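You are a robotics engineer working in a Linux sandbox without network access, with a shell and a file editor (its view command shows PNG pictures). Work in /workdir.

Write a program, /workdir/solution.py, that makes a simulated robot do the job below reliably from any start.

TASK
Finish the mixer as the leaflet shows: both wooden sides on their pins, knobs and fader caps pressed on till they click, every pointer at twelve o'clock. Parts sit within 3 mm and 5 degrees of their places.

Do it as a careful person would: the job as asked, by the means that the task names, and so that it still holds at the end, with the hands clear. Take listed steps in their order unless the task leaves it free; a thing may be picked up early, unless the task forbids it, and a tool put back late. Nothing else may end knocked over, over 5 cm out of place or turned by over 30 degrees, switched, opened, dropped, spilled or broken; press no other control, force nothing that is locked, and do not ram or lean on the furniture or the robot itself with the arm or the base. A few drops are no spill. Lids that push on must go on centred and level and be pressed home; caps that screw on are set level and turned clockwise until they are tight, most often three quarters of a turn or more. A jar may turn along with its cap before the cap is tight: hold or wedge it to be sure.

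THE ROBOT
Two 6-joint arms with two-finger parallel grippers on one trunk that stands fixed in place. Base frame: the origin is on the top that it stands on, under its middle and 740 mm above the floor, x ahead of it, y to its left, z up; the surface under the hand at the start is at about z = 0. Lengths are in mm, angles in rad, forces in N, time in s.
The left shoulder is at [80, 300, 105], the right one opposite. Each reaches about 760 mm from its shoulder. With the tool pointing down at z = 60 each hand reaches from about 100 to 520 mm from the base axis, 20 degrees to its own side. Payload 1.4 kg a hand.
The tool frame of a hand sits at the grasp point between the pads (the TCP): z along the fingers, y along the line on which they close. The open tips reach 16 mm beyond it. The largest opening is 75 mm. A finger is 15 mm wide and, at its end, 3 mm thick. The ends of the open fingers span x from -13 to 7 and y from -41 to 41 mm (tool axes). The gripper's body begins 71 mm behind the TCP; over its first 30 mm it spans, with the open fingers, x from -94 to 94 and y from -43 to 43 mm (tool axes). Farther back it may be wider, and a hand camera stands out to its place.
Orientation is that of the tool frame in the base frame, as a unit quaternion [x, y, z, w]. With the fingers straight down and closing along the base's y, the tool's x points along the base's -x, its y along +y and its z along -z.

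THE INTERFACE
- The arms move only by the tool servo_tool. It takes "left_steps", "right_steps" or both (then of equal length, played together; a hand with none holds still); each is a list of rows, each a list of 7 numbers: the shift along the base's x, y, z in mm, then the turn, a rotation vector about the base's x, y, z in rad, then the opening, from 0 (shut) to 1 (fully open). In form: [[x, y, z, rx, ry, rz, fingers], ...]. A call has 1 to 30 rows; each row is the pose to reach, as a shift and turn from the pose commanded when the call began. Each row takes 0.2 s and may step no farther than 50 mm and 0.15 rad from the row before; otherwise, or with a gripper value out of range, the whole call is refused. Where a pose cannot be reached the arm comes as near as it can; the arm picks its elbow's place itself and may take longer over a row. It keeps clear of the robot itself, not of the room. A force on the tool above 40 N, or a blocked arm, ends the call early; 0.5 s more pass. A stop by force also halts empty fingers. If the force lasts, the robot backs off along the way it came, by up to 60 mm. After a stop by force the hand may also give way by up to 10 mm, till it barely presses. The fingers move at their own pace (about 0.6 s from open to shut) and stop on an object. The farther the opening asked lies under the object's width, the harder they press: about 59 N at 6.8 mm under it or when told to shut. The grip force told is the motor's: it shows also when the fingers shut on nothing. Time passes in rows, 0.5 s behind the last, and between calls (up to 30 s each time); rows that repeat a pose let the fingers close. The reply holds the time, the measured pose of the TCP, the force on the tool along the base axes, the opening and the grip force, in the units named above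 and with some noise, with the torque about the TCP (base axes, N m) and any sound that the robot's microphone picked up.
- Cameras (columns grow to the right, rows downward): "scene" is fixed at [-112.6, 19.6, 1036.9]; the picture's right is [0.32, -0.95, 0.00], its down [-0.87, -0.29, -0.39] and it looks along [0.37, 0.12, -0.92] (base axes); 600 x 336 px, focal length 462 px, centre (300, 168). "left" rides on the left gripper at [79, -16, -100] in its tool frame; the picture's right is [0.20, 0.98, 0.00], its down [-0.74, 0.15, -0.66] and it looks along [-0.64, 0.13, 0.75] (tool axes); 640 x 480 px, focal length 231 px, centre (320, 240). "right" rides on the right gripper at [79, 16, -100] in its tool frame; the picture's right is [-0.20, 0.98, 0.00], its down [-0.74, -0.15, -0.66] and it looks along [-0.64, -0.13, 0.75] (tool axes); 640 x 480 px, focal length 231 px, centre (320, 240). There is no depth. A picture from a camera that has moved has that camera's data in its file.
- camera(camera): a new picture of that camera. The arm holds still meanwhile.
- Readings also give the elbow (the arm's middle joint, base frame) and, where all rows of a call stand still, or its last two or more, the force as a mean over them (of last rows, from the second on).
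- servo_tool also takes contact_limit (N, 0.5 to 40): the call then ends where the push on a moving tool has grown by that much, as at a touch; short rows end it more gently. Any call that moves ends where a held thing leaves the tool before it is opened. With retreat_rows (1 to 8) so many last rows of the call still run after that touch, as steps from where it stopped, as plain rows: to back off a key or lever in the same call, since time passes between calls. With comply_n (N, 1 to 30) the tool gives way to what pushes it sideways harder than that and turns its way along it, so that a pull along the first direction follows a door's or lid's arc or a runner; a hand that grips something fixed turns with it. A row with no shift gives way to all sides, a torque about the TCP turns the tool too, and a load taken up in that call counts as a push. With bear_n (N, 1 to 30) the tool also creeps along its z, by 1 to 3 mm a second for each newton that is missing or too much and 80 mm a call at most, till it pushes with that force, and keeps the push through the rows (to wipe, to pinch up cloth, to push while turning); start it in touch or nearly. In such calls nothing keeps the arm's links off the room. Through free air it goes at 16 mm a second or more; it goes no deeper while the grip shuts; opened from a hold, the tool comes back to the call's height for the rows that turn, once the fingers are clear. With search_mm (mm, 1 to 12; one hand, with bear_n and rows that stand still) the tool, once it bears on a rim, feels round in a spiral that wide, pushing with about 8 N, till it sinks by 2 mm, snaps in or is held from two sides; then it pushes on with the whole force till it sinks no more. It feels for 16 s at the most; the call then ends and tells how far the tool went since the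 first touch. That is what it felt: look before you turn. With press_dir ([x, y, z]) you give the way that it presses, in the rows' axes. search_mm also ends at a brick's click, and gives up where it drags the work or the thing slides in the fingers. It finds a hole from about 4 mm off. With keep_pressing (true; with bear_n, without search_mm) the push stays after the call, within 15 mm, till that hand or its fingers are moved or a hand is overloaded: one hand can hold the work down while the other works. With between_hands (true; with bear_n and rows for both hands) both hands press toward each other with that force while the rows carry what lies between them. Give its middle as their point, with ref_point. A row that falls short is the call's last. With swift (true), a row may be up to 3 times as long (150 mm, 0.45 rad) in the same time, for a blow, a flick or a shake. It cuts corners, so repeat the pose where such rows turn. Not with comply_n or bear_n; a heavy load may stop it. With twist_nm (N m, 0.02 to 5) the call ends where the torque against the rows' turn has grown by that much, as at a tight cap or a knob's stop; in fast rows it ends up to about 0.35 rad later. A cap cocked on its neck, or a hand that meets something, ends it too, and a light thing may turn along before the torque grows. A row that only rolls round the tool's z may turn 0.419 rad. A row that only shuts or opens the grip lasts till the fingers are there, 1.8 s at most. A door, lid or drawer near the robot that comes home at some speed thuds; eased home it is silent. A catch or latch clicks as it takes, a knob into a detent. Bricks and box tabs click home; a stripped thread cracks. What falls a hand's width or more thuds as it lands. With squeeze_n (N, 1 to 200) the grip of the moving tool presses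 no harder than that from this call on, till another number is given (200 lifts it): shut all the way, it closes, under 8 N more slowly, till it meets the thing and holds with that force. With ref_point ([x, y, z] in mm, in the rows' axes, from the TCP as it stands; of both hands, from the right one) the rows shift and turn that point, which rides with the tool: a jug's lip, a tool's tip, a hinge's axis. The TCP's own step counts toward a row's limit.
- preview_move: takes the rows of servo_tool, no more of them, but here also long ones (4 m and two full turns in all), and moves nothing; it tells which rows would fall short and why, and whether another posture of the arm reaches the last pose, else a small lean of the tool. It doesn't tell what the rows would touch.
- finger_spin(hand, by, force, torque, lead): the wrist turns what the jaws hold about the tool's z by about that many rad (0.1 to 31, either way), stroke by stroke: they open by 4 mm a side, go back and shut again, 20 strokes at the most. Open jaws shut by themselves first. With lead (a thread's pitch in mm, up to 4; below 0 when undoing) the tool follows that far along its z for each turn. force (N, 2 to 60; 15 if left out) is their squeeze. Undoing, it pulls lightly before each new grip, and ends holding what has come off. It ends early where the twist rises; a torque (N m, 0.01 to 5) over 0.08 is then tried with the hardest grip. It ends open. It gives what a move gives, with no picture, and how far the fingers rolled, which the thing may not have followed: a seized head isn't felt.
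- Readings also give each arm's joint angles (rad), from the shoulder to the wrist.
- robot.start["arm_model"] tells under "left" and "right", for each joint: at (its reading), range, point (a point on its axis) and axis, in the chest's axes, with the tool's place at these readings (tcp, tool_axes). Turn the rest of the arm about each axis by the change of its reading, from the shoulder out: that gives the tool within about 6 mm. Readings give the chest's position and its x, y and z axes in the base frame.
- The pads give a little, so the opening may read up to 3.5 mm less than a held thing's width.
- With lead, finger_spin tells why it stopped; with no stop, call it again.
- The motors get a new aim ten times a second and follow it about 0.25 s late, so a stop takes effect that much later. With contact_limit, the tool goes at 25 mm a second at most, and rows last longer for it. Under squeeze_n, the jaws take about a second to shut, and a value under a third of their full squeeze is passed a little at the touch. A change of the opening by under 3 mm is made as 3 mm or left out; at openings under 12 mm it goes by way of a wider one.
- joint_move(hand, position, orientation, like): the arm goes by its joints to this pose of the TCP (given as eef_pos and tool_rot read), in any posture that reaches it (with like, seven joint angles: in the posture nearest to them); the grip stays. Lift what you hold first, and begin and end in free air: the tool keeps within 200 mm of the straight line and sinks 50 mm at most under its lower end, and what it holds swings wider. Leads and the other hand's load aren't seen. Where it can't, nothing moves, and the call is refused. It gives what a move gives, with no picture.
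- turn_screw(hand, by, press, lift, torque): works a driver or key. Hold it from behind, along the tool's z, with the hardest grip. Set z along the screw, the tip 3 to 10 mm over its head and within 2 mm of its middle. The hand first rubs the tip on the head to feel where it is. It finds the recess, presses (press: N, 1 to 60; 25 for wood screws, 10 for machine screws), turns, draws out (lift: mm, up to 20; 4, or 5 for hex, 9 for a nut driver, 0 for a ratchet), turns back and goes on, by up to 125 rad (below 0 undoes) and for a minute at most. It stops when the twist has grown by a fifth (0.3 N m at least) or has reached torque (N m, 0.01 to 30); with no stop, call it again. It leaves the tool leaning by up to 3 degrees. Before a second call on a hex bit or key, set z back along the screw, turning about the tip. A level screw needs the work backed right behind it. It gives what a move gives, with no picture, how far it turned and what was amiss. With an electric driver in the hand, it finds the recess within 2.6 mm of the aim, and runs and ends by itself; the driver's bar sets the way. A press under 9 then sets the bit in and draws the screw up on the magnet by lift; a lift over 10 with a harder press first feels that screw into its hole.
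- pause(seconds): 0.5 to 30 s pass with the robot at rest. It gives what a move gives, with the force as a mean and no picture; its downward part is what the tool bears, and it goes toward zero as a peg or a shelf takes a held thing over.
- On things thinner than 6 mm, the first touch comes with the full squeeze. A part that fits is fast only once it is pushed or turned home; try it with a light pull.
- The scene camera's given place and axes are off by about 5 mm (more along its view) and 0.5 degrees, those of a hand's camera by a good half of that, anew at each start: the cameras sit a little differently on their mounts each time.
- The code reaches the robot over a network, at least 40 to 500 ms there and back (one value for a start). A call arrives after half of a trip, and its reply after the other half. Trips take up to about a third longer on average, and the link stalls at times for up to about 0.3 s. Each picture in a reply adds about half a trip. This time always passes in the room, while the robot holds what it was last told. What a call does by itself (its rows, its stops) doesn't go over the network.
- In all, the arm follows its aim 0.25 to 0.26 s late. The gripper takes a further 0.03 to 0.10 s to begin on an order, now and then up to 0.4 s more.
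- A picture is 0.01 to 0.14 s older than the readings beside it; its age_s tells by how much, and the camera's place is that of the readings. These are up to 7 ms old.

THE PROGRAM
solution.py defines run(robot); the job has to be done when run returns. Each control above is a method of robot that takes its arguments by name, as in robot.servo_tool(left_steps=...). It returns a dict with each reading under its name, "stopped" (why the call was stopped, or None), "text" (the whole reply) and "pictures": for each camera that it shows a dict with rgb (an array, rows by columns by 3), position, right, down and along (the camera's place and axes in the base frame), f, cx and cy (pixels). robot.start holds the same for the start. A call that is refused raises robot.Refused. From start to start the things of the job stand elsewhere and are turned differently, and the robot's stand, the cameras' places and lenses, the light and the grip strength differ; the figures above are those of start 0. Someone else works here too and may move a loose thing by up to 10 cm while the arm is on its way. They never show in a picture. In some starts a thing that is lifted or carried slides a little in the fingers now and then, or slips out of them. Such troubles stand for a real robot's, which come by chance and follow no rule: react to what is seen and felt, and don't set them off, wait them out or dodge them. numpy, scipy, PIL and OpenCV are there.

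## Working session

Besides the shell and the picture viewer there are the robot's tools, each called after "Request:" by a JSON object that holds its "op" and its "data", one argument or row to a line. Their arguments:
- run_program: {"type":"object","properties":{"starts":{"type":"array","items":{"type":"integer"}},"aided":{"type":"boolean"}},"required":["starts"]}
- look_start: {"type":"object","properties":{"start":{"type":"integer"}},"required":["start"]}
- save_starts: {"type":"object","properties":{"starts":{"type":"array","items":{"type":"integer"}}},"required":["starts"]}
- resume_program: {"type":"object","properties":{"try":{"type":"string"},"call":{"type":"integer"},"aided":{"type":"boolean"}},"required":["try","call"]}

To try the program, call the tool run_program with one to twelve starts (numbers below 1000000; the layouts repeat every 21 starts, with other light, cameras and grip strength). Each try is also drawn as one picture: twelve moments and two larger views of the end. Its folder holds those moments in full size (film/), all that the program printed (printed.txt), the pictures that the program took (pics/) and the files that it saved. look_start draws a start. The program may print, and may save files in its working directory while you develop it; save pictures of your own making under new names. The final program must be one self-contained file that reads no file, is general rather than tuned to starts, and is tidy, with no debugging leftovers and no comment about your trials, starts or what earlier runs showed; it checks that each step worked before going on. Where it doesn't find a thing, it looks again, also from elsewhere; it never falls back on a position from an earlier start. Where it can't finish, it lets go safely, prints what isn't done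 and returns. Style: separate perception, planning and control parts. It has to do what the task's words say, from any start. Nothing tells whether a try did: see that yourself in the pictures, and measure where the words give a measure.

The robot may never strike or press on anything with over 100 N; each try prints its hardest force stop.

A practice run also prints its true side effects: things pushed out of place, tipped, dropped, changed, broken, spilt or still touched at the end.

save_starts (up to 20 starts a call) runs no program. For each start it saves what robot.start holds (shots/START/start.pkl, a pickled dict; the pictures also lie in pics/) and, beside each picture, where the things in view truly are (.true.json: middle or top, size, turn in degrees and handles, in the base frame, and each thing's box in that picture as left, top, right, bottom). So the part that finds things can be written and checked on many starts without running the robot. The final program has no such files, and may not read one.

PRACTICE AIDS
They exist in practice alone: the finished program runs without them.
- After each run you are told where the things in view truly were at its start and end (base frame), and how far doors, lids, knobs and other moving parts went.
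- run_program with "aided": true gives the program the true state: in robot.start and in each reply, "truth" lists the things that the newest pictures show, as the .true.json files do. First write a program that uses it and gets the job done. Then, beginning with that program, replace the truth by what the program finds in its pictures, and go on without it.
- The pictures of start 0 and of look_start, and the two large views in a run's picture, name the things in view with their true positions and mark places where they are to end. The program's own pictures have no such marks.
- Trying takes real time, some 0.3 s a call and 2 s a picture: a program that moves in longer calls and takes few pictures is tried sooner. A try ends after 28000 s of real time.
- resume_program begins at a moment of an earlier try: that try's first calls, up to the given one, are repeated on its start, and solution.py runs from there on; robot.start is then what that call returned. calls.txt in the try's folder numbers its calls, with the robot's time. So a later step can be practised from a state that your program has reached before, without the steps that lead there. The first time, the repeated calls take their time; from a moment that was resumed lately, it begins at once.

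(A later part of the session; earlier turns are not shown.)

```bash
cd /workdir; wc -l src/*.py; cat dev/build.sh; cat src/a_geometry.py src/b_robot.py src/c_job.py
```

```text
  102 src/a_geometry.py
  210 src/b_robot.py
   63 src/c_job.py
  628 src/d_percep.py
  280 src/e_plan.py
  133 src/f_control.py
  385 src/g_job.py
 1801 total
#!/bin/bash
cd /workdir
if [ "$1" = final ]; then cat src/[a-g]_*.py | grep -v '#DBG' > solution.py; else cat src/[a-g]_*.py dev/log.py > solution.py; fi
python3 -c "
import solution" && wc -l solution.py
"""Finish the mixer: both wooden sides, then the knobs, then the fader caps.

The print on the mixer's faceplate is the measuring standard. The hand cameras
calibrate the arms against it, and each part is lined up with its pin, shaft or
lever in a picture that shows both the held part and that print.

Lengths are in mm and angles in rad. A pose is a 4 x 4 matrix; most functions
take stacks of them. Sections: geometry, robot model, job model, perception,
planning, control, the job.
"""
import itertools
from contextlib import contextmanager
from dataclasses import dataclass
from functools import cached_property

import cv2
import numpy as np
from scipy import ndimage
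from scipy.optimize import linear_sum_assignment
from scipy.spatial import cKDTree
from scipy.spatial.transform import Rotation

X, Y, Z = 0, 1, 2
rad = np.radians


class Fault(Exception):
    """A step did not go as planned."""


# =============================================================================
# Geometry
# =============================================================================

def shift(x=0.0, y=0.0, z=0.0):
    x, y, z = np.broadcast_arrays(x, y, z)
    pose = np.zeros(x.shape + (4, 4)) + np.eye(4)
    pose[..., X, 3], pose[..., Y, 3], pose[..., Z, 3] = x, y, z
    return pose


def turn(axis, angle):
    pose = np.zeros(np.shape(angle) + (4, 4)) + np.eye(4)
    i, j = (axis + 1) % 3, (axis + 2) % 3
    pose[..., i, i] = pose[..., j, j] = np.cos(angle)
    pose[..., j, i], pose[..., i, j] = np.sin(angle), -np.sin(angle)
    return pose


def make_pose(rotation, position):
    pose = shift(*np.moveaxis(np.asarray(position, float), -1, 0))
    pose[..., :3, :3] = rotation
    return pose


def invert(pose):
    back = np.swapaxes(pose[..., :3, :3], -1, -2)
    return make_pose(back, -(back @ pose[..., :3, 3:])[..., 0])


def apply(pose, points):
    """Points (n x 3) moved by a pose, or by each of a stack of poses."""
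    return np.asarray(points) @ np.swapaxes(pose[..., :3, :3], -1, -2) + pose[..., None, :3, 3]


def from_twist(twist):
    """The pose of a rotation vector followed by a shift (six numbers)."""
    twist = np.array(twist, float)
    return make_pose(Rotation.from_rotvec(twist[..., :3]).as_matrix(), twist[..., 3:])


def to_twist(pose):
    rotation = Rotation.from_matrix(pose[..., :3, :3]).as_rotvec()
    return np.concatenate([rotation, pose[..., :3, 3]], -1)


def wrap(angle, period=2 * np.pi):
    return (angle + period / 2) % period - period / 2


def yaw_of(pose):
    return np.arctan2(pose[..., Y, X], pose[..., X, X])


def norm(vectors):
    return np.linalg.norm(vectors, axis=-1)


def ring(radius, z, count=40):
    angles = np.arange(count) * 2 * np.pi / count
    return np.c_[radius * np.cos(angles), radius * np.sin(angles), np.full(count, z)]


def rectangle(half_x, half_y, z):
    return np.array([[half_x, half_y, z], [-half_x, half_y, z],
                     [-half_x, -half_y, z], [half_x, -half_y, z]], float)


def lattice(*axes):
    """Every combination of the given values, one per row."""
    return np.stack(np.meshgrid(*axes, indexing="ij"), -1).reshape(-1, len(axes)).astype(float)


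# =============================================================================
# Robot model
# =============================================================================

SIDES = {"left": 1, "right": -1}
JOINT_LOW = np.array([-2.583, -1.536, 0.30, -1.536, -1.536, -2.059])
JOINT_HIGH = np.array([2.583, 2.059, 3.054, 1.536, 1.536, 2.059])
SHOULDER_OUT, UPPER_ARM, FOREARM, WRIST_LINK = 20.0, 264.0, (245.0, 60.0), 74.0
DOWN = turn(Y, np.pi)
FLANGE = shift(-44.0, 0, -166.3) @ DOWN
LINK_WEIGHTS = ((1, (0, 0, 132), 14.7), (2, (122, 0, 30), 9.8), (3, (0, 0, -37), 4.4),
                (4, (0, 0, 0), 3.9), (5, (-5, 0, -70), 7.8))    # link, centre, N
JOINT_STIFFNESS = np.array([80, 80, 80, 10, 10, 10])           # N m per rad
POLE = np.array([-15.0, 0.0])
FULL_OPENING = 75.0
FINGERTIP = 16.0
FINGER_SECTIONS = ((16, -7, 3), (-10, -28, 7), (-30, -46, 16), (-52, -68, 25),
                   (-70, -94, 25))                              # z, back edge x, thickness
FINGER_FRONT = 6.0


def arm_base(side):
    return shift(60.0, 300.0 * side, 105.0)


def link_frames(q):
    """The frames of the six links and of the tool, relative to the arm's base."""
    q = np.moveaxis(np.asarray(q, float), -1, 0)
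    steps = (turn(Z, q[0]), shift(SHOULDER_OUT) @ turn(Y, q[1]),
             shift(z=UPPER_ARM) @ turn(Y, q[2] - np.pi / 2),
             shift(FOREARM[0], 0, FOREARM[1]) @ turn(Y, q[3] - np.pi / 2),
             shift(z=-WRIST_LINK) @ turn(X, q[4]), turn(Z, q[5]), FLANGE)
    return list(itertools.accumulate(steps, np.matmul))


def forward(q):
    return link_frames(q)[-1]


def inverse(tool):
    """Joint angles for a tool pose relative to the arm's base; NaN if out of reach."""
    wrist = tool @ invert(FLANGE)
    x, y, z = np.moveaxis(wrist[..., :3, 3], -1, 0)
    swing = np.arctan2(y, x)
    rest = turn(Z, -swing) @ wrist
    pitch = np.arctan2(rest[..., 0, 2], rest[..., 2, 2])
    lean = -np.arcsin(np.clip(rest[..., 1, 2], -1, 1))
    roll = np.arctan2(rest[..., 1, 0], rest[..., 1, 1])
    out = np.hypot(x, y) - SHOULDER_OUT + WRIST_LINK * np.sin(pitch)
    up = z + WRIST_LINK * np.cos(pitch)
    forearm = np.hypot(*FOREARM)
    cosine = (out ** 2 + up ** 2 - UPPER_ARM ** 2 - forearm ** 2) / (2 * UPPER_ARM * forearm)
    bend = np.arccos(np.where(abs(cosine) < 1, cosine, np.nan))
    shoulder = np.arctan2(out, up) - np.arctan2(forearm * np.sin(bend), UPPER_ARM + forearm * np.cos(bend))
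    elbow = bend + np.arctan2(FOREARM[1], FOREARM[0])
    return np.stack([swing, shoulder, elbow, pitch + np.pi - shoulder - elbow, lean, roll], -1)


def joint_margin(q):
    """How far the joints are from their nearest limit; negative if out of reach."""
    return np.nan_to_num(np.minimum(q - JOINT_LOW, JOINT_HIGH - q).min(-1), nan=-1.0)


def gravity_torques(q, weights=LINK_WEIGHTS):
    frames = link_frames(q)
    torques = np.zeros(np.shape(q))
    for link, centre, weight in weights:
        point = apply(frames[link], [centre])[..., 0, :]
        for joint, axis in enumerate((Z, Y, Y, Y, X, Z)[:link + 1]):
            arm, along = point - frames[joint][..., :3, 3], frames[joint][..., :3, axis]
            torques[..., joint] += weight * (arm[..., X] * along[..., Y] - arm[..., Y] * along[..., X]) / 1000
    return torques


def tool_attitude(heading, pitch=0.0):
    """Fingers down with the camera looking along the heading, then pitched forward."""
    return turn(Z, heading) @ turn(Y, -np.asarray(pitch)) @ DOWN


def camera_mount(side):
    axes = np.array([[0.203 * side, -0.739, -0.642], [0.979, 0.154 * side, 0.133 * side], [0, -0.656, 0.755]])
    return make_pose(Rotation.from_matrix(axes).as_matrix(), [78.5, -16.2 * side, -100.5])


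def finger_corners(opening, side):
    """Corners of one finger in the tool frame, four for each cross-section."""
    return np.array([[(x, side * (opening / 2 + t), z) for x in (back, FINGER_FRONT) for t in (0, thick)]
                     for z, back, thick in FINGER_SECTIONS], float)


def hand_points(opening, side):
    """Points on the hand's surface in the tool frame, for collision checks."""
    points = []
    for finger in SIDES.values():
        corners = finger_corners(opening, finger)
        corners = np.concatenate([corners, (corners[:, 1:2] + corners[:, 3:]) / 2], 1)
        points += [np.linspace(a, b, 4, endpoint=False).reshape(-1, 3) for a, b in zip(corners, corners[1:])]
    half = max(43.0, opening / 2 + 25)
    points.append(lattice(np.linspace(-94, 6, 6), np.linspace(-half, half, 5), [-71]))
    points.append(lattice([-94, -44, 6], [-half, half], [-101]))
    points.append(lattice([66, 100], np.array([-15, 15]) - 16 * side, [-95, -128]))
    points += [ring(32, z, 8) + [-44, 0, 0] for z in (-135, -170)]
    return np.vstack(points)


def wrist_points(q):
    """Points around the wrist motors and under the forearm, relative to the arm's base."""
    frames = link_frames(q)
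    return np.concatenate([apply(frames[3], lattice([-40, 72], [-35, 35], [-100, -35, 30])),
                           apply(frames[2], lattice([90, 150, 210], [-35, 35], [25]))], -2)


def body_clearance(points):
    """For each set of points, the rough gap to the zones that the robot keeps free around its bases and pole."""
    gaps = [norm(points[..., :2] - POLE) - 45]
    for side in SIDES.values():
        local = abs(points - arm_base(side)[:3, 3] * [1, 1, 0])
        gaps.append(norm(np.maximum(local - [7, 77, 40], 0)) - 37)
        gaps.append(np.hypot(norm(local[..., :2]), np.maximum(local[..., Z] - 130, 0)) - 59)
    return np.min(gaps, (0, -1))


def pole_clearance(side, q):
    """For each posture, how much nearer the robot lets forearm and wrist come to its pole."""
    spine = apply(arm_base(side) @ link_frames(q)[2], np.linspace(0, [FOREARM[0], 0, FOREARM[1]], 7))
    return norm(spine[..., :2] - POLE).min(-1) - 108


class Calibration:
    """Kalman filter for where the arms and the mixer truly are.

    For each arm the state holds the pose of its base, joint offsets, joint sag
    under gravity and the pose of the camera on its mount. The mixer's x, y and
    yaw come last.
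    """

    ARM_SPREAD = np.r_[[0.02] * 3, [5.0] * 3, 0.02, 0.02, 0.02, 0.03, 0.04, 0.03,
                       0, 0.0015, 0.002, 0.005, 0.015, 0, [0.006] * 3, 2.0, 2.0, 3.5]
    SIZE = len(ARM_SPREAD)
    JOINT_NOISE = np.array([1.5, 1.0, 1.0, 1.2, 1.2, 1.2]) * 1e-3

    def __init__(self):
        self.state = np.zeros(2 * self.SIZE + 3)
        self.covariance = np.diag(np.r_[self.ARM_SPREAD, self.ARM_SPREAD, 0, 0, 0] ** 2)

    def _first(self, side):
        return 0 if side > 0 else self.SIZE

    def _arm(self, side, state=None):
        state = self.state if state is None else state
        return np.split(state[..., self._first(side):self._first(side) + self.SIZE], 4, -1)

    def base(self, side):
        return arm_base(side) @ from_twist(self._arm(side)[0])

    def tool(self, side, q, state=None):
        """The true tool pose at these joint readings."""
        base, offsets, sag, _ = self._arm(side, state)
        return arm_base(side) @ from_twist(base) @ forward(q + offsets + sag * gravity_torques(q))

    def eye(self, side, state=None):
        """The camera's pose in the tool frame."""
        return camera_mount(side) @ from_twist(self._arm(side, state)[3])

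    def camera(self, side, q, state=None):
        return self.tool(side, q, state) @ self.eye(side, state)

    def face(self, state=None):
        """The pose of the mixer's faceplate."""
        x, y, yaw = np.moveaxis((self.state if state is None else state)[..., -3:], -1, 0)
        return shift(x, y, FACE_HEIGHT) @ turn(Z, yaw)

    def joints(self, side, tool):
        """The joint readings at which the tool truly has this pose."""
        _, offsets, sag, _ = self._arm(side)
        unsagged = inverse(invert(self.base(side)) @ tool) - offsets
        return unsagged - sag * gravity_torques(unsagged - sag * gravity_torques(unsagged))

    def set_mixer(self, pose):
        """Forget where the mixer was, and start from this rough pose."""
        self.state[-3:] = pose[X, 3], pose[Y, 3], yaw_of(pose)
        self.covariance[-3:] = self.covariance[:, -3:] = 0
        self.covariance[-3:, -3:] = np.diag([30.0, 30.0, 0.2]) ** 2

    def _correct(self, side, errors_of, noise):
        """One iterated Kalman step on a measurement's errors, given as a function of states."""
        state, step = self.state, 1e-5
        for _ in range(3):
            errors = errors_of(np.vstack([state, state + step * np.eye(len(state))]))
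            slope = (errors[1:] - errors[0]).T / step
            by_joint = slope[:, self._first(side) + 6:self._first(side) + 12] * self.JOINT_NOISE
            spread = slope @ self.covariance @ slope.T + by_joint @ by_joint.T + noise
            surprise = np.linalg.solve(spread, errors[0] + slope @ (self.state - state))
            state = self.state - self.covariance @ slope.T @ surprise
        gain = self.covariance @ slope.T
        self.state, self.covariance = state, self.covariance - gain @ np.linalg.solve(spread, gain.T)
        return surprise

    def note_face(self, side, q, seen, seen_covariance):
        """Take in the faceplate's pose as a camera saw it; returns that pose, refined."""
        def errors_of(states):
            return to_twist(invert(self.camera(side, q, states)) @ self.face(states) @ invert(seen))

        self.covariance[-3:, -3:] += np.diag([0.15, 0.15, 0.0005]) ** 2
        return from_twist(seen_covariance @ self._correct(side, errors_of, seen_covariance)) @ seen

    def note_touch(self, side, q, point, height, spread):
        """Take in that a point of the tool frame rests on something at this height."""
        self._correct(side, lambda states: apply(self.tool(side, q, states), [point])[..., Z] - height, spread ** 2)


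# =============================================================================
# Job model. The faceplate frame has x to the right, y toward twelve o'clock
# and z up. A part's frame lies in the middle of its underside; a knob's pointer
# and the long edges of caps and sides run along y.
# =============================================================================

FACE_HEIGHT = 48.0
FACE_HALF = (105.0, 95.0)
PLATE_HALF = (122.5, 95.0)
CHANNELS = (-82.0, -42.0, -2.0, 38.0, 80.0)
KNOB_ROWS = {"red": [(x, 68.0) for x in CHANNELS[:4]], "blue": [(x, 26.0) for x in CHANNELS[:4]],
             "yellow": [(CHANNELS[4], 47.0)]}
FADER_TRAVEL = (-76.0, -10.0)
TICK_PITCH = 7.5
BLADE_HALF = 4.0


def printed_marks():
    """Centres of the ticks beside the faders and of the dots around the shafts."""
    marks = [(x + side * 10.5, -73 + TICK_PITCH * k) for x in CHANNELS for side in (-1, 1) for k in range(9)]
    for colour, shafts in KNOB_ROWS.items():
        radius = 16.5 if colour == "yellow" else 13.5
        marks += [(x + radius * np.sin(a), y + radius * np.cos(a))
                  for x, y in shafts for a in rad(27) * np.arange(-5, 6)]
    return np.c_[marks, np.zeros(len(marks))]


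MARKS = printed_marks()


@dataclass(eq=False)
class Kind:
    """A sort of part. Its places are on the faceplate; a cap's y is where its lever is found."""
    colour: str
    form: str
    corners: np.ndarray
    places: list
    entry: float        # height of its underside over the faceplate when it meets its pin, shaft or lever
    seat: float         # the same when it is home

    def __post_init__(self):
        self.name = f"{self.colour} {self.form}"
        self.half = abs(self.corners).max(0) * [1, 1, 0.5]
        self.height = 2 * self.half[Z]
        self.period = 2 * np.pi if self.form == "knob" else np.pi


def knob(colour, radius):
    corners = np.vstack([ring(radius + 0.1, 0), ring(radius - 0.8, 17.2), ring(radius - 1.6, 18)])
    return Kind(colour, "knob", corners, KNOB_ROWS[colour], 12.5, 1.5)


def cap(colour, channels):
    corners = np.vstack([rectangle(7, 12, 0), rectangle(6.5, 11.5, 13.4), rectangle(5.9, 10.9, 14)])
    return Kind(colour, "cap", corners, [(x, np.mean(FADER_TRAVEL)) for x in channels], 10.0, 1.5)


SIDE_PANEL = Kind("walnut", "side", np.vstack([rectangle(8, 95, 0), rectangle(8, 95, 52.5), rectangle(6.5, 93.5, 54)]),
                  [(-114.0, 0.0), (114.0, 0.0)], -20.0, -42.5)
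STEPS = (SIDE_PANEL, knob("red", 8.5), knob("blue", 8.5), knob("yellow", 11.5),
         cap("white", CHANNELS[:4]), cap("green", CHANNELS[4:]))
```

```bash
cd /workdir; cat src/d_percep.py
```

```text
# =============================================================================
# Perception
# =============================================================================

class View:
    """One picture of a hand camera, with the arm's state when it was taken."""

    def __init__(self, picture, side, q, opening, calibration):
        self.rgb, self.focal = picture["rgb"], picture["f"]
        self.centre = np.array([picture["cx"], picture["cy"]], float)
        self.size = np.array(self.rgb.shape[1::-1])
        self.side, self.q, self.opening = side, q, opening
        self.locate(calibration)

    def locate(self, calibration):
        self.pose, self.eye = calibration.camera(self.side, self.q), calibration.eye(self.side)

    @property
    def tool(self):
        return self.pose @ invert(self.eye)

    def project(self, points):
        """Where points of the base frame show."""
        points = (points - self.pose[:3, 3]) @ self.pose[:3, :3]
        return points[..., :2] / np.maximum(points[..., 2:], 1.0) * self.focal + self.centre

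    def contains(self, pixels, margin=0):
        return ((pixels > margin) & (pixels < self.size - margin)).all(-1)

    def shows(self, pixels):
        """Which of these pixels lie in the picture and beside the hand."""
        shown = self.contains(pixels, 6)
        shown[shown] = ~self.hand_mask[tuple(pixels[shown].astype(int).T[::-1])]
        return shown

    def on_level(self, pixels, z):
        """Where the rays through these pixels meet a horizontal plane."""
        rays = np.c_[(pixels - self.centre) / self.focal, np.ones(len(pixels))] @ self.pose[:3, :3].T
        return self.pose[:3, 3] + rays * ((z - self.pose[Z, 3]) / np.minimum(rays[:, 2:], -1e-3))

    def silhouette(self, points):
        return cv2.convexHull(np.clip(self.project(points), -3000, 3000).astype(np.float32))[:, 0]

    def mask(self, bodies, margin):
        """The pixels within a margin of convex bodies, each given by its corners."""
        mask = np.zeros(self.rgb.shape[:2], np.uint8)
        for corners in bodies:
            cv2.fillConvexPoly(mask, self.silhouette(corners).astype(np.int32), 1)
        return cv2.dilate(mask, np.ones((2 * margin + 1,) * 2, np.uint8)) > 0

    @cached_property
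    def hand_mask(self):
        bodies = [lattice([-70, 8], [-46, 46], [-68, -101]), lattice([-70, 0], [-32, 32], [-101, -125])]
        for finger in SIDES.values():
            corners = finger_corners(self.opening, finger)
            bodies += [np.vstack(pair) for pair in zip(corners, corners[1:])]
        return self.mask([apply(self.tool, body) for body in bodies], 4)


def sample(image, pixels):
    """The image's values at a two-dimensional array of pixel positions."""
    pixels = (pixels - 0.5).astype(np.float32)
    return cv2.remap(image, pixels[..., 0], pixels[..., 1], cv2.INTER_CUBIC, borderMode=cv2.BORDER_REPLICATE)


# ---- The faceplate ----------------------------------------------------------

def bright_spots(view):
    """Centres of small bright marks, as directions in the camera frame."""
    grey = view.rgb.astype(np.float32).mean(2)
    ground = cv2.medianBlur(grey.astype(np.uint8), 11).astype(np.float32)
    rise = np.clip(grey - ground, 0, None)
    count, labels, stats, _ = cv2.connectedComponentsWithStats((rise > np.maximum(10, 0.2 * ground)).astype(np.uint8))
    grown = np.where(labels > 0, labels, cv2.dilate(labels.astype(np.float32), np.ones((3, 3))).astype(int)).ravel()
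    rows, columns = np.indices(grey.shape) + 0.5
    mass = np.bincount(grown, rise.ravel(), count) + 1e-9
    centres = np.stack([np.bincount(grown, (rise * c).ravel(), count) / mass for c in (columns, rows)], 1)
    whole = (stats[:, :2] > 0).all(1) & (stats[:, :2] + stats[:, 2:4] < view.size).all(1)
    return (centres[whole & (stats[:, 4] <= 110)] - view.centre) / view.focal


@dataclass
class FaceFix:
    """The faceplate's pose in a camera's frame. The score counts the marks that fit."""
    pose: np.ndarray
    covariance: np.ndarray = None
    score: float = 0.0


def lock_on_marks(pose, spots, focal):
    """Refine the faceplate's pose by pairing its marks with the nearest bright spots."""
    for reach in (3, 3, 3, 2.5, 2, 1.5, 1, 0.5, 0.5):
        points = apply(pose, MARKS)
        depth = np.maximum(points[:, Z], 1.0)
        expected = points[:, :2] / depth[:, None]
        distance, nearest = spots.query(expected)
        limit = np.maximum(reach / depth, 0.7 / focal)
        paired = (distance < limit) & (depth > 30)
        if paired.sum() < 10:
            return FaceFix(pose)
        (x, y), near, zero = expected[paired].T, 1 / depth[paired], np.zeros(paired.sum())
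        weight = np.tile(1 / np.hypot(1, 3 * distance[paired] / limit[paired]), 2)
        slope = np.r_[np.c_[-x * y, 1 + x * x, -y, near, zero, -x * near],
                      np.c_[-1 - y * y, x * y, x, zero, near, -y * near]] * weight[:, None]
        error = (spots.data[nearest[paired]] - expected[paired]).T.ravel() * weight
        information = slope.T @ slope + 1e-12 * np.eye(6)
        pose = from_twist(np.linalg.solve(information, slope.T @ error)) @ pose
    score = np.exp(-(distance[paired] * focal / 0.4) ** 2).sum()
    return FaceFix(pose, np.linalg.inv(information) * (0.4 / focal) ** 2, score)


def better_fix(fix, rival):
    """The first fix, unless the rival is clearly better."""
    return rival if rival.score > 1.1 * fix.score + 3 else fix


def track_face(view, face):
    """The faceplate's pose, given that it is within a few mm of where it is expected.

    The faders' ticks also fit when they are one place off, so those poses get their chance.
    """
    spots = cKDTree(bright_spots(view))
    fix = lock_on_marks(invert(view.pose) @ face, spots, view.focal)
    rivals = [lock_on_marks(fix.pose @ shift(y=step), spots, view.focal) for step in (-TICK_PITCH, TICK_PITCH)]
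    return better_fix(fix, max(rivals, key=lambda rival: rival.score))


def search_face(view, face, reach, yaws, tilts):
    """The faceplate's pose, by a vote over shifts, turns and camera tilts about the expected one."""
    spots = cKDTree(bright_spots(view))
    pixels = spots.data * view.focal + view.centre
    expected_camera, guesses = view.pose, []
    for about_x, about_y in itertools.product(tilts, tilts):
        view.pose = expected_camera @ from_twist([about_x, about_y, 0, 0, 0, 0])
        found = view.on_level(pixels, FACE_HEIGHT)[:, :2] - face[:2, 3]
        found = found[norm(found) < reach + 130]
        for yaw in yaw_of(face) + yaws:
            cells = ((found[:, None] - apply(turn(Z, yaw), MARKS)[:, :2]).reshape(-1, 2) + reach) / 2
            cells = cells[((cells >= 0) & (cells < reach)).all(1)].astype(int)
            votes = np.bincount(cells @ [reach, 1], minlength=reach ** 2).reshape(reach, reach).astype(np.float32)
            votes = cv2.GaussianBlur(votes, (0, 0), 0.7) - cv2.GaussianBlur(votes, (0, 0), 3)
            for _ in range(2):
                i, j = np.unravel_index(votes.argmax(), votes.shape)
                place = face[:3, 3] + [2 * i + 1 - reach, 2 * j + 1 - reach, 0]
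                guesses.append((votes[i, j], invert(view.pose) @ shift(*place) @ turn(Z, yaw)))
                votes[max(i - 2, 0):i + 3, max(j - 2, 0):j + 3] = 0
    view.pose = expected_camera
    guesses.sort(key=lambda guess: -guess[0])
    return max((lock_on_marks(pose, spots, view.focal) for _, pose in guesses[:30]), key=lambda fix: fix.score)


def find_mixer(views):
    """The faceplate's rough pose, from wherever small bright marks crowd together; or None."""
    crowds = []
    for view in views:
        places = view.on_level(bright_spots(view) * view.focal + view.centre, FACE_HEIGHT)
        places = places[norm(places - view.pose[:3, 3]) < 520]
        if len(places):
            crowd = max(norm(places[:, None] - places) < 110, key=np.sum)
            crowds.append((crowd.sum(), view, places[crowd].mean(0)))
    best_score, best_pose = 40.0, None
    for _, view, middle in sorted(crowds, key=lambda crowd: -crowd[0]):
        fix = search_face(view, shift(*middle), 100, rad(np.arange(0, 360, 3)), rad([-3, 0, 3]))
        if fix.score > best_score:
            best_score, best_pose = fix.score, view.pose @ fix.pose
        if best_score > 90:
            break
    return best_pose


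def lever_evidence(view, face, channel, ys):
    """For each y, how clearly both ends of a light blade show on this fader's dark slot."""
    camera, step = apply(invert(face), view.pose[None, :3, 3])[0], ys[1] - ys[0]
    pixels = view.project(apply(face, lattice([channel], ys, [1.0])))
    light = np.log(sample(view.rgb.astype(np.float32).mean(2), pixels[None])[0].clip(0) + 15)
    usable = view.shows(pixels) & (ys > ys[0] + 1.5) & (ys < ys[-1] - 1.5)
    rise = ndimage.gaussian_filter1d(light, 0.7 / step, order=1) / step * usable
    overhang = (ys - camera[Y]) * min(1 / abs(channel - camera[X]), 8.5 / camera[Z])
    ends = [-end * np.interp(ys + end * (BLADE_HALF + np.maximum(end * overhang, 0)), ys, rise) for end in (-1, 1)]
    return np.minimum(*ends).clip(0) * np.exp(-abs(overhang) / 3) * norm(np.gradient(pixels, axis=0))


def find_lever(sightings, channel):
    """The y of a fader's lever, from views with the faceplate's pose in each."""
    ys = np.arange(*FADER_TRAVEL, 0.1)
    return ys[sum(lever_evidence(view, face, channel, ys) for view, face in sightings).argmax()]


# ---- Loose parts ------------------------------------------------------------

HUES = {"red": (-30, 20, 0.45), "yellow": (-105, -68, 0.5),
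        "green": (-168, -120, 0.4), "blue": (105, 152, 0.33)}       # from, to (degrees), least depth
SURE = 1.1      # the support from which a sighted part is taken for real


@dataclass(eq=False)
class Part:
    """A part on the table. Support grows with each sighting; doubt is less for a near and full view."""
    kind: Kind
    pose: np.ndarray
    support: float
    doubt: float

    def overlaps(self, other):
        offset = abs((invert(self.pose) @ other.pose)[:2, 3])
        return other.kind is self.kind and (offset < ((25, 130) if self.kind.form == "side" else 20)).all()


def table_tint(views):
    """The colour that the grey table has in these views of one camera."""
    colours = []
    for view in views:
        pixels = lattice(np.arange(10, view.size[0], 12), np.arange(10, 0.4 * view.size[1], 12))
        places = view.on_level(pixels, 0)
        columns, rows = pixels[(places[:, X] > 0) & (norm(places - view.pose[:3, 3]) < 500)].astype(int).T
        colours.append(view.rgb[rows, columns])
    return np.median(np.vstack(colours), 0)


def log_colours(view, tint):
    return np.log(cv2.GaussianBlur(view.rgb * (1 / tint).astype(np.float32), (0, 0), 0.8) + 0.07)


def colour_masks(view, tint):
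    """For each colour, pairs of masks: pixels that clearly have it, and those that may."""
    logs = log_colours(view, tint)
    redness, blueness = logs[..., 0] - logs[..., 1], logs[..., 2] - logs[..., 1]
    hue, depth = np.degrees(np.arctan2(blueness, redness)), np.hypot(redness, blueness)
    masks = {colour: [((hue > low) & (hue < high) & (depth > least),) * 2]
             for colour, (low, high, least) in HUES.items()}
    light = cv2.morphologyEx(logs.mean(2), cv2.MORPH_CLOSE, np.ones((3, 3), np.uint8))
    levels = [(light > level) & (depth < 0.3) for level in np.arange(-0.3, 1.1, 0.11)]
    masks["white"] = list(zip(levels[1:], levels))
    wood = (redness + 0.45 * blueness > 0.08) & (redness > 0.12) & (redness < 0.5) & (blueness < 0) & (light > -1.2)
    masks["walnut"] = [(wood, wood)]
    return masks


def fill_of(hull, layers):
    """The area within a convex outline, and each layer's count of pixels there."""
    low = np.maximum(hull.min(0).astype(int), 0)
    high = np.maximum(hull.max(0).astype(int) + 1, 0)
    window = layers[low[1]:high[1], low[0]:high[0]]
    if not window.size:
        return np.zeros(layers.shape[2])
    inside = cv2.fillConvexPoly(np.zeros(window.shape[:2], np.uint8), np.int32((hull - low - 0.5) * 8), 1, shift=3)
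    return window[inside > 0].sum(0)


def match_silhouette(view, kind, pose, layers):
    """Slide and turn a standing part until it covers the colour best. Returns its pose and the match."""
    core = kind.corners[kind.corners[:, Z] > 0] if kind.colour == "white" else kind.corners
    halo = kind.corners + [5, 60 if kind is SIDE_PANEL else 5, 5] * np.sign(kind.corners - [0, 0, kind.half[Z]])
    least_shown = 0.25 if kind is SIDE_PANEL else 0.75

    def match(pose):
        hull = view.silhouette(apply(pose, core))
        clear, _, seen = fill_of(hull, layers)
        around = fill_of(view.silhouette(apply(pose, halo)), layers)[1]
        around -= fill_of(view.silhouette(apply(pose, kind.corners)), layers)[1]
        return clear / (max(seen, least_shown * cv2.contourArea(hull), 1) + around)

    best, lever = match(pose), kind.half[Y]
    for step in (32, 16, 8, 4, 2, 1) if kind.form == "side" else (2, 1):
        moves = [shift(x=step), shift(y=step)] + [turn(Z, step / lever)] * (kind.form != "knob")
        moves += [invert(move) for move in moves]
        for _ in range(4):
            score, moved = max(((match(pose @ move), pose @ move) for move in moves), key=lambda pair: pair[0])
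            if score <= best:
                break
            best, pose = score, moved
    return pose, best


def find_parts(view, tint, kinds, blind):
    """The standing parts that a view shows outside its blind pixels."""
    found, masks = [], colour_masks(view, tint)
    for kind in kinds:
        height = kind.height * (0.85 if kind.colour == "white" else 0.5)
        for clear, maybe in masks[kind.colour]:
            layers = np.dstack([clear & ~blind, maybe & ~blind, ~blind])
            _, labels, stats, centres = cv2.connectedComponentsWithStats(layers[..., 0].astype(np.uint8))
            places = view.on_level(centres + 0.5, height)
            distances = norm(places - view.pose[:3, 3])
            depths = (places - view.pose[:3, 3]) @ view.pose[:3, Z]
            sizes = stats[:, 4] * (depths / view.focal) ** 2 * depths / distances / (4 * kind.half[X] * kind.half[Y])
            for i in np.flatnonzero((stats[:, 4] > 20) & (sizes > 0.25) & (sizes < 4.5) & (places[:, X] > -45)
                                    & (places[:, X] < 700) & (distances < 700)):
                spread = np.cov(view.on_level(np.argwhere(labels == i)[:, ::-1] + 0.5, height)[:, :2].T)
                across = np.linalg.eigh(spread)[1][:, 0]
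                start = shift(*places[i, :2]) @ turn(Z, np.arctan2(across[Y], across[X]))
                pose, match = match_silhouette(view, kind, start, layers)
                if match > (0.72 if kind is SIDE_PANEL else 0.62):
                    pose = pose @ turn(Z, pointer_turn(view, kind, pose)) if kind.form == "knob" else pose
                    hull = view.silhouette(apply(pose, kind.corners))
                    hidden = max(1 - fill_of(hull, layers)[2] / cv2.contourArea(hull), 0)
< truncated lines 299-357 >
...trast."""
    points, across = marking(kind)
    offsets = np.linspace(-2.4, 2.4, 25)
    pixels = view.project(apply(pose, points[:, None] + offsets[:, None] * across).reshape(len(points), -1, 3))
    profiles = sample(ink(view, kind), pixels)
    flanks = np.linspace(profiles[:, :2].mean(1), profiles[:, -2:].mean(1), len(offsets)).T
    contrast = (profiles - flanks).max(1)
    mass = np.clip(profiles - flanks - 0.25 * contrast[:, None], 1e-6, None)
    shown = (pixels * mass[..., None]).sum(1) / mass.sum(1)[:, None]
    centres = pixels[:, len(offsets) // 2]
    normal = (centres[-1] - centres[0])[::-1] * [1, -1] / norm(centres[-1] - centres[0])
    return points, np.tile(normal, (len(points), 1)), (shown - centres) @ normal, contrast


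def fit_part(view, kind, pose, pivot, spread, held=False):
    """Refine a part's pose on its outline and marking. Returns it and the share of the outline that fits.

    The spread says how far the pose may be off: turns about and shifts along the pivot's axes.
    """
    rgb = view.rgb.astype(np.float32)
    image = np.dstack([rgb.mean(2) * (1.0 if kind.colour == "white" else 0.35),
                       rgb[..., 0] - rgb[..., 1], rgb[..., 2] - rgb[..., 1]])
    prior, twist = np.array(spread, float) ** -2, np.zeros(6)
    start = invert(pivot) @ pose
    for stage, reach in enumerate((5, 4, 3, 2, 2, 1.5, 1.5)):
        pose = pivot @ from_twist(twist) @ start
        if stage == 3 and kind.form == "knob" and spread[Z] > 0.1:
            twist[Z] += pointer_turn(view, kind, pose)
            pose = pivot @ from_twist(twist) @ start
        points, normals = outline(view, kind, pose)
        pixels, in_tool = view.project(apply(pose, points)), apply(invert(view.tool) @ pose, points)
        if held and kind.form != "side":
            free = (in_tool[:, X] > FINGER_FRONT + 2) | (abs(in_tool[:, Y]) < view.opening / 2 - 2.5)
        else:
            free = view.shows(pixels)
        if free.sum() < 12:
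            return pose, 0.0
        points, normals = points[free], normals[free]
        offsets, strength = edge_offsets(image, pixels[free], normals, reach)
        on_end = abs(points[:, Y]) > 90         # of a side: short, but all that tells its place lengthwise
        share = np.average((abs(offsets) < 1) & (strength > FAINT), weights=1 + 4 * on_end)
        weights = np.clip(strength / FULL, 0, 1) ** 2 / 0.6 ** 2
        if stage >= 3 and kind.form != "side":
            on_line, across, line, contrast = line_offsets(view, kind, pose)
            points, normals, offsets = np.r_[points, on_line], np.r_[normals, across], np.r_[offsets, line]
            weights = np.r_[weights, np.clip(contrast / 20, 0, 1) ** 2 / 0.15 ** 2]
        trials = view.project(apply(pivot @ from_twist(twist + 1e-4 * np.eye(7, 6, -1)) @ start, points))
        slope = ((trials[1:] - trials[0]) * normals).sum(-1).T / 1e-4
        change = np.zeros(6)
        for tightness in (1.5, 3, 4.5, 6):
            robust = weights / (1 + ((offsets - slope @ change) * tightness / reach) ** 2)
            change = np.linalg.solve(slope.T @ (slope * robust[:, None]) + np.diag(prior),
                                     slope.T @ (robust * offsets) - prior * twist)
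        twist += change
    return pivot @ from_twist(twist) @ start, share


def fit_standing(view, kind, pose):
    """The exact pose of a part that stands upright near this pose, and the share of its outline that fits."""
    turning = 0.2 if kind.form == "knob" else 0.08
    return fit_part(view, kind, pose, pose, [1e-4, 1e-4, turning, 3, 3, 0.01])


def recognise(view, kind, pose, least=0.4):
    """The exact pose of a part that stands within a few mm of this pose, or None if too little of its outline fits.

    This goes by outline and marking, so it also works in the hand's deep shadow.
    """
    starts = [(0, 0), (0, 5), (0, -5), (4, 0), (-4, 0)] + [(0, 10), (0, -10), (0, 15), (0, -15)] * (kind is SIDE_PANEL)
    fits = [fit_standing(view, kind, pose @ shift(*start)) for start in starts]
    if kind is not SIDE_PANEL:
        fits = [fit for fit in fits if np.median(line_offsets(view, kind, fit[0])[3]) > 14]
    best = max((share for _, share in fits), default=0)
    log("  recognise", np.round([f[1] for f in fits], 2))  #DBG
    return next((pose for pose, share in fits if share > max(best - 0.08, least)), None)


class Hold:
    """Where a part sits in the fingers, kept relative to the hand's camera."""

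    def __init__(self, move, calibration, in_tool):
        self.move, self.kind, self.calibration = move, move.kind, calibration
        self.in_camera = invert(calibration.eye(move.side)) @ in_tool

    @property
    def in_tool(self):
        return self.calibration.eye(self.move.side) @ self.in_camera

    @property
    def points(self):
        return apply(self.in_tool, lattice([-1, 1], np.linspace(-1, 1, 7), [0]) * self.kind.half)

    def _fit(self, view, spread, drops):
        poses = view.pose @ self.in_camera @ shift(z=-np.array(drops))
        fits = [fit_part(view, self.kind, pose, pose, spread, held=True) for pose in poses]
        pose, share = max(fits[0], *((pose, share - 0.1) for pose, share in fits), key=lambda fit: fit[1])
        log("  hold", np.round([f[1] for f in fits], 2), tw(invert(view.pose @ self.in_camera) @ pose))  #DBG
        if share > 0.4:
            self.in_camera = invert(view.pose) @ pose
        return share > 0.4

    def measure(self, view):
        """Find the part right after it was gripped, when its height in the fingers is known."""
        if self.kind is SIDE_PANEL:
            return self._fit(view, [0.003, 0.003, 0.02, 1.5, 4, 0.01], [0])
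        return self._fit(view, [0.003, 0.003, 0.018, 2.5, 2.5, 0.01], [0])

    def follow(self, view):
        """Find the part again; it may have slid down since."""
        if self.kind is SIDE_PANEL:
            return self._fit(view, [0.001, 0.001, 0.01, 0.2, 2, 0.01], [0])
        return self._fit(view, [0.003, 0.003, 0.003, 0.2, 0.2, 3], [0, 4, 8])

    def deepen(self, drop):
        """The part proved to hang that much lower. It looks as it did, so it lies farther along the line of sight."""
        sight = apply(self.in_camera, [[0, 0, self.kind.height]])[0]
        self.in_camera = shift(*sight * drop / -(sight @ self.in_camera[:3, Z])) @ self.in_camera


# ---- Everything else on the table -------------------------------------------

def stereo_points(first, second):
    """Points on textured things above the table that two neighbouring views both show."""
    focal, size = 150.0, (520, 330)
    baseline = second.pose[:3, 3] - first.pose[:3, 3]
    right = baseline / norm(baseline)
    down = np.cross(first.pose[:3, Z] + second.pose[:3, Z], right)
    axes = np.c_[right, down / norm(down), np.cross(right, down / norm(down))]
    lens = np.array([[focal, 0, size[0] / 2], [0, focal, size[1] / 2], [0, 0, 1]])
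    images, usable = [], []
    for view in (first, second):
        own = np.array([[view.focal, 0, view.centre[0] - 0.5], [0, view.focal, view.centre[1] - 0.5], [0, 0, 1]])
        warp = lens @ axes.T @ view.pose[:3, :3] @ np.linalg.inv(own)
        grey = cv2.GaussianBlur(cv2.cvtColor(view.rgb, cv2.COLOR_RGB2GRAY), (0, 0), 0.8)
        images.append(cv2.warpPerspective(grey, warp, size))
        usable.append(cv2.erode(cv2.warpPerspective(np.uint8(~view.hand_mask), warp, size), np.ones((7, 7))) > 0)
    matcher = cv2.StereoSGBM_create(0, 80, 5, P1=200, P2=1600, disp12MaxDiff=1, uniquenessRatio=12,
                                    speckleWindowSize=200, speckleRange=1)
    disparity = matcher.compute(*images) / 16
    texture = cv2.blur(abs(cv2.Sobel(np.log(images[0] + np.float32(15)), -1, 1, 0)), (5, 5))
    rows, columns = np.nonzero((disparity > 8) & usable[0] & (texture > 0.1))
    both = usable[1][rows, np.maximum(columns - disparity[rows, columns].round().astype(int), 0)]
    rows, columns = rows[both], columns[both]
    rays = np.c_[columns, rows, np.ones(len(rows))] @ np.linalg.inv(lens).T @ axes.T
    rays *= (focal * norm(baseline) / disparity[rows, columns])[:, None]
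    points, ranges, height = first.pose[:3, 3] + rays, norm(rays), first.pose[Z, 3]
    return points[(ranges > 0.76 * height) & (ranges < 2 * height) & (points[:, Z] > 14 + 0.03 * ranges)
                  & (points[:, Z] < height - 110)]


def seen_through(view, tint, points):
    """Which points have nothing but bare table behind them in this view, so that nothing is there."""
    logs, window = log_colours(view, tint), np.ones((9, 9), np.uint8)
    even = cv2.morphologyEx(logs[..., 1], cv2.MORPH_GRADIENT, window) < 0.16
    bare = even & (np.ptp(logs, axis=2) < 0.16) & (abs(logs[..., 1] + 0.05) < 0.35)
    pixels = view.project(points)
    through = view.shows(pixels) & (points[:, Z] < view.pose[Z, 3] - 0.4 * norm(points - view.pose[:3, 3]))
    through[through] = bare[tuple(pixels[through].astype(int).T[::-1])]
    return through


# ---- All that is known of the table -----------------------------------------

@dataclass(eq=False)
class Slot:
    """A part's place on the faceplate."""
    kind: Kind
    x: float
    y: float
    filled: bool = False
    flaw: str = ""


def solid_distance(points, pose, half, rounded=False):
    """Distance to a box or an upright cylinder that stands on the pose; negative inside."""
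    local = abs((points - pose[:3, 3]) @ pose[:3, :3] - [0, 0, half[Z]])
    if rounded:
        local[..., X], local[..., Y] = np.hypot(local[..., X], local[..., Y]), 0
    beyond = local - half
    return norm(np.maximum(beyond, 0)) + np.minimum(beyond.max(-1), 0)


class Scene:
    """The loose parts, the mixer's slots, and a distance map of everything else on the table."""

    CELL, CORNER, CELLS = 8.0, np.array([-160.0, -960.0, 0.0]), (125, 240, 50)

    def __init__(self, calibration):
        self.calibration = calibration
        self.slots = [Slot(kind, *place) for kind in STEPS for place in kind.places]
        self.parts = []
        self.tints = {}
        self.clutter = np.full(self.CELLS, 500.0)

    def open_slots(self, kind):
        return [slot for slot in self.slots if slot.kind is kind and not slot.filled]

    def candidates(self, kind, least_support=0.0):
        """The best supported parts of a kind, one for each open slot."""
        parts = [part for part in self.parts if part.kind is kind and part.support > least_support]
        return sorted(parts, key=lambda part: -part.support)[:len(self.open_slots(kind))]

    def loose(self):
        likely = [part for kind in STEPS for part in self.candidates(kind)]
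        return [part for part in self.parts if part in likely or part.support > SURE]

    def fitted(self):
        face = self.calibration.face()
        return [(slot.kind, face @ shift(slot.x, slot.y, slot.kind.seat)) for slot in self.slots if slot.filled]

    def note_parts(self, view, target=None):
        """Update the loose parts from a view, which is aimed at the target if any. Returns those that it shows."""
        mixer = [apply(self.calibration.face(), lattice([-1, 1], [-1, 1], [-3, 14]) * [*FACE_HALF, 1])]
        blind = view.hand_mask | view.mask(mixer + [apply(pose, kind.corners) for kind, pose in self.fitted()], 4)
        shown = []
        for sighting in find_parts(view, self.tints[view.side], filter(self.open_slots, STEPS), blind):
            known = next(filter(sighting.overlaps, self.parts), None)
            if known is None:
                self.parts.append(known := Part(sighting.kind, sighting.pose, 0.0, np.inf))
            if known is target or sighting.doubt < 1.1 * known.doubt:
                known.pose, known.doubt = sighting.pose, sighting.doubt
            known.support = min(known.support + min((350 / sighting.doubt) ** 2, 2), 4)
            shown.append(known)
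        blind |= view.mask([apply(part.pose, part.kind.corners) for part in shown if part.kind is SIDE_PANEL]
                           + [apply(self.calibration.face(), lattice([-1, 1], [-1, 1], [-48, 0]) * [*PLATE_HALF, 1])], 6)
        for part in [part for part in self.parts if part not in shown]:
            pixels = view.project(apply(part.pose, part.kind.corners))
            near = norm(part.pose[:3, 3] - view.pose[:3, 3]) < 300 and view.contains(pixels, 15).all()
            if near and not blind[tuple(pixels.astype(int).T[::-1])].any():
                if part.kind is SIDE_PANEL or recognise(view, part.kind, part.pose) is None:
                    self.doubt(part)
        return shown

    def doubt(self, part):
        """A part did not show where it should have."""
        part.support -= 2
        self.parts = [part for part in self.parts if part.support > 0]

    def map_clutter(self, points, views):
        """Build the distance map from surface points; all that lies under one counts as solid."""
        points = points[sum(seen_through(view, self.tints[view.side], points) for view in views) < 2]
        points = points[(self._mixer_distance(points) > 25) & (body_clearance(points[:, None] * [1, 1, 0]) > 58)]
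        for part in self.loose():
            points = points[solid_distance(points, part.pose, part.kind.half) > 22]
        edges = [low + self.CELL * np.arange(count + 1) for low, count in zip(self.CORNER, self.CELLS)]
        counts = np.histogramdd(points, edges)[0]
        labels, count = ndimage.label(counts >= 2, np.ones((3, 3, 3)))
        surface = (np.bincount(labels.ravel()) >= 30)[labels] & (labels > 0)
        solid = np.logical_or.accumulate(surface[..., ::-1], 2)[..., ::-1]
        if solid.any():
            self.clutter = (ndimage.distance_transform_edt(~solid) - ndimage.distance_transform_edt(solid)) * self.CELL

    def _mixer_distance(self, points):
        return solid_distance(points, self.calibration.face() @ shift(z=-FACE_HEIGHT), np.r_[PLATE_HALF, 31])

    def clearance(self, points, ignore=None, fitting=False, leeway=0.0):
        """For each set of points, the gap to the nearest thing.

        A hand that fits a part may be on the mixer. The clutter is only roughly known: its distance
        counts half, and the leeway is added to that.
        """
        cells = np.moveaxis((points - self.CORNER) / self.CELL - 0.5, -1, 0)
        gaps = ndimage.map_coordinates(self.clutter, cells, order=1, mode="nearest").min(-1) / 2 - 3 + leeway
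        if not fitting:
            gaps = np.minimum(gaps, self._mixer_distance(points).min(-1))
        low, high = points.min(-2), points.max(-2)
        for kind, pose in self.fitted() + [(part.kind, part.pose) for part in self.loose() if part is not ignore]:
            corners = apply(pose, kind.corners)
            near = (low < corners.max(0) + 30).all(-1) & (high > corners.min(0) - 30).all(-1)
            distances = solid_distance(points[near], pose, kind.half, kind.form == "knob")
            gaps[near] = np.minimum(gaps[near], distances.min(-1))
        return gaps
```

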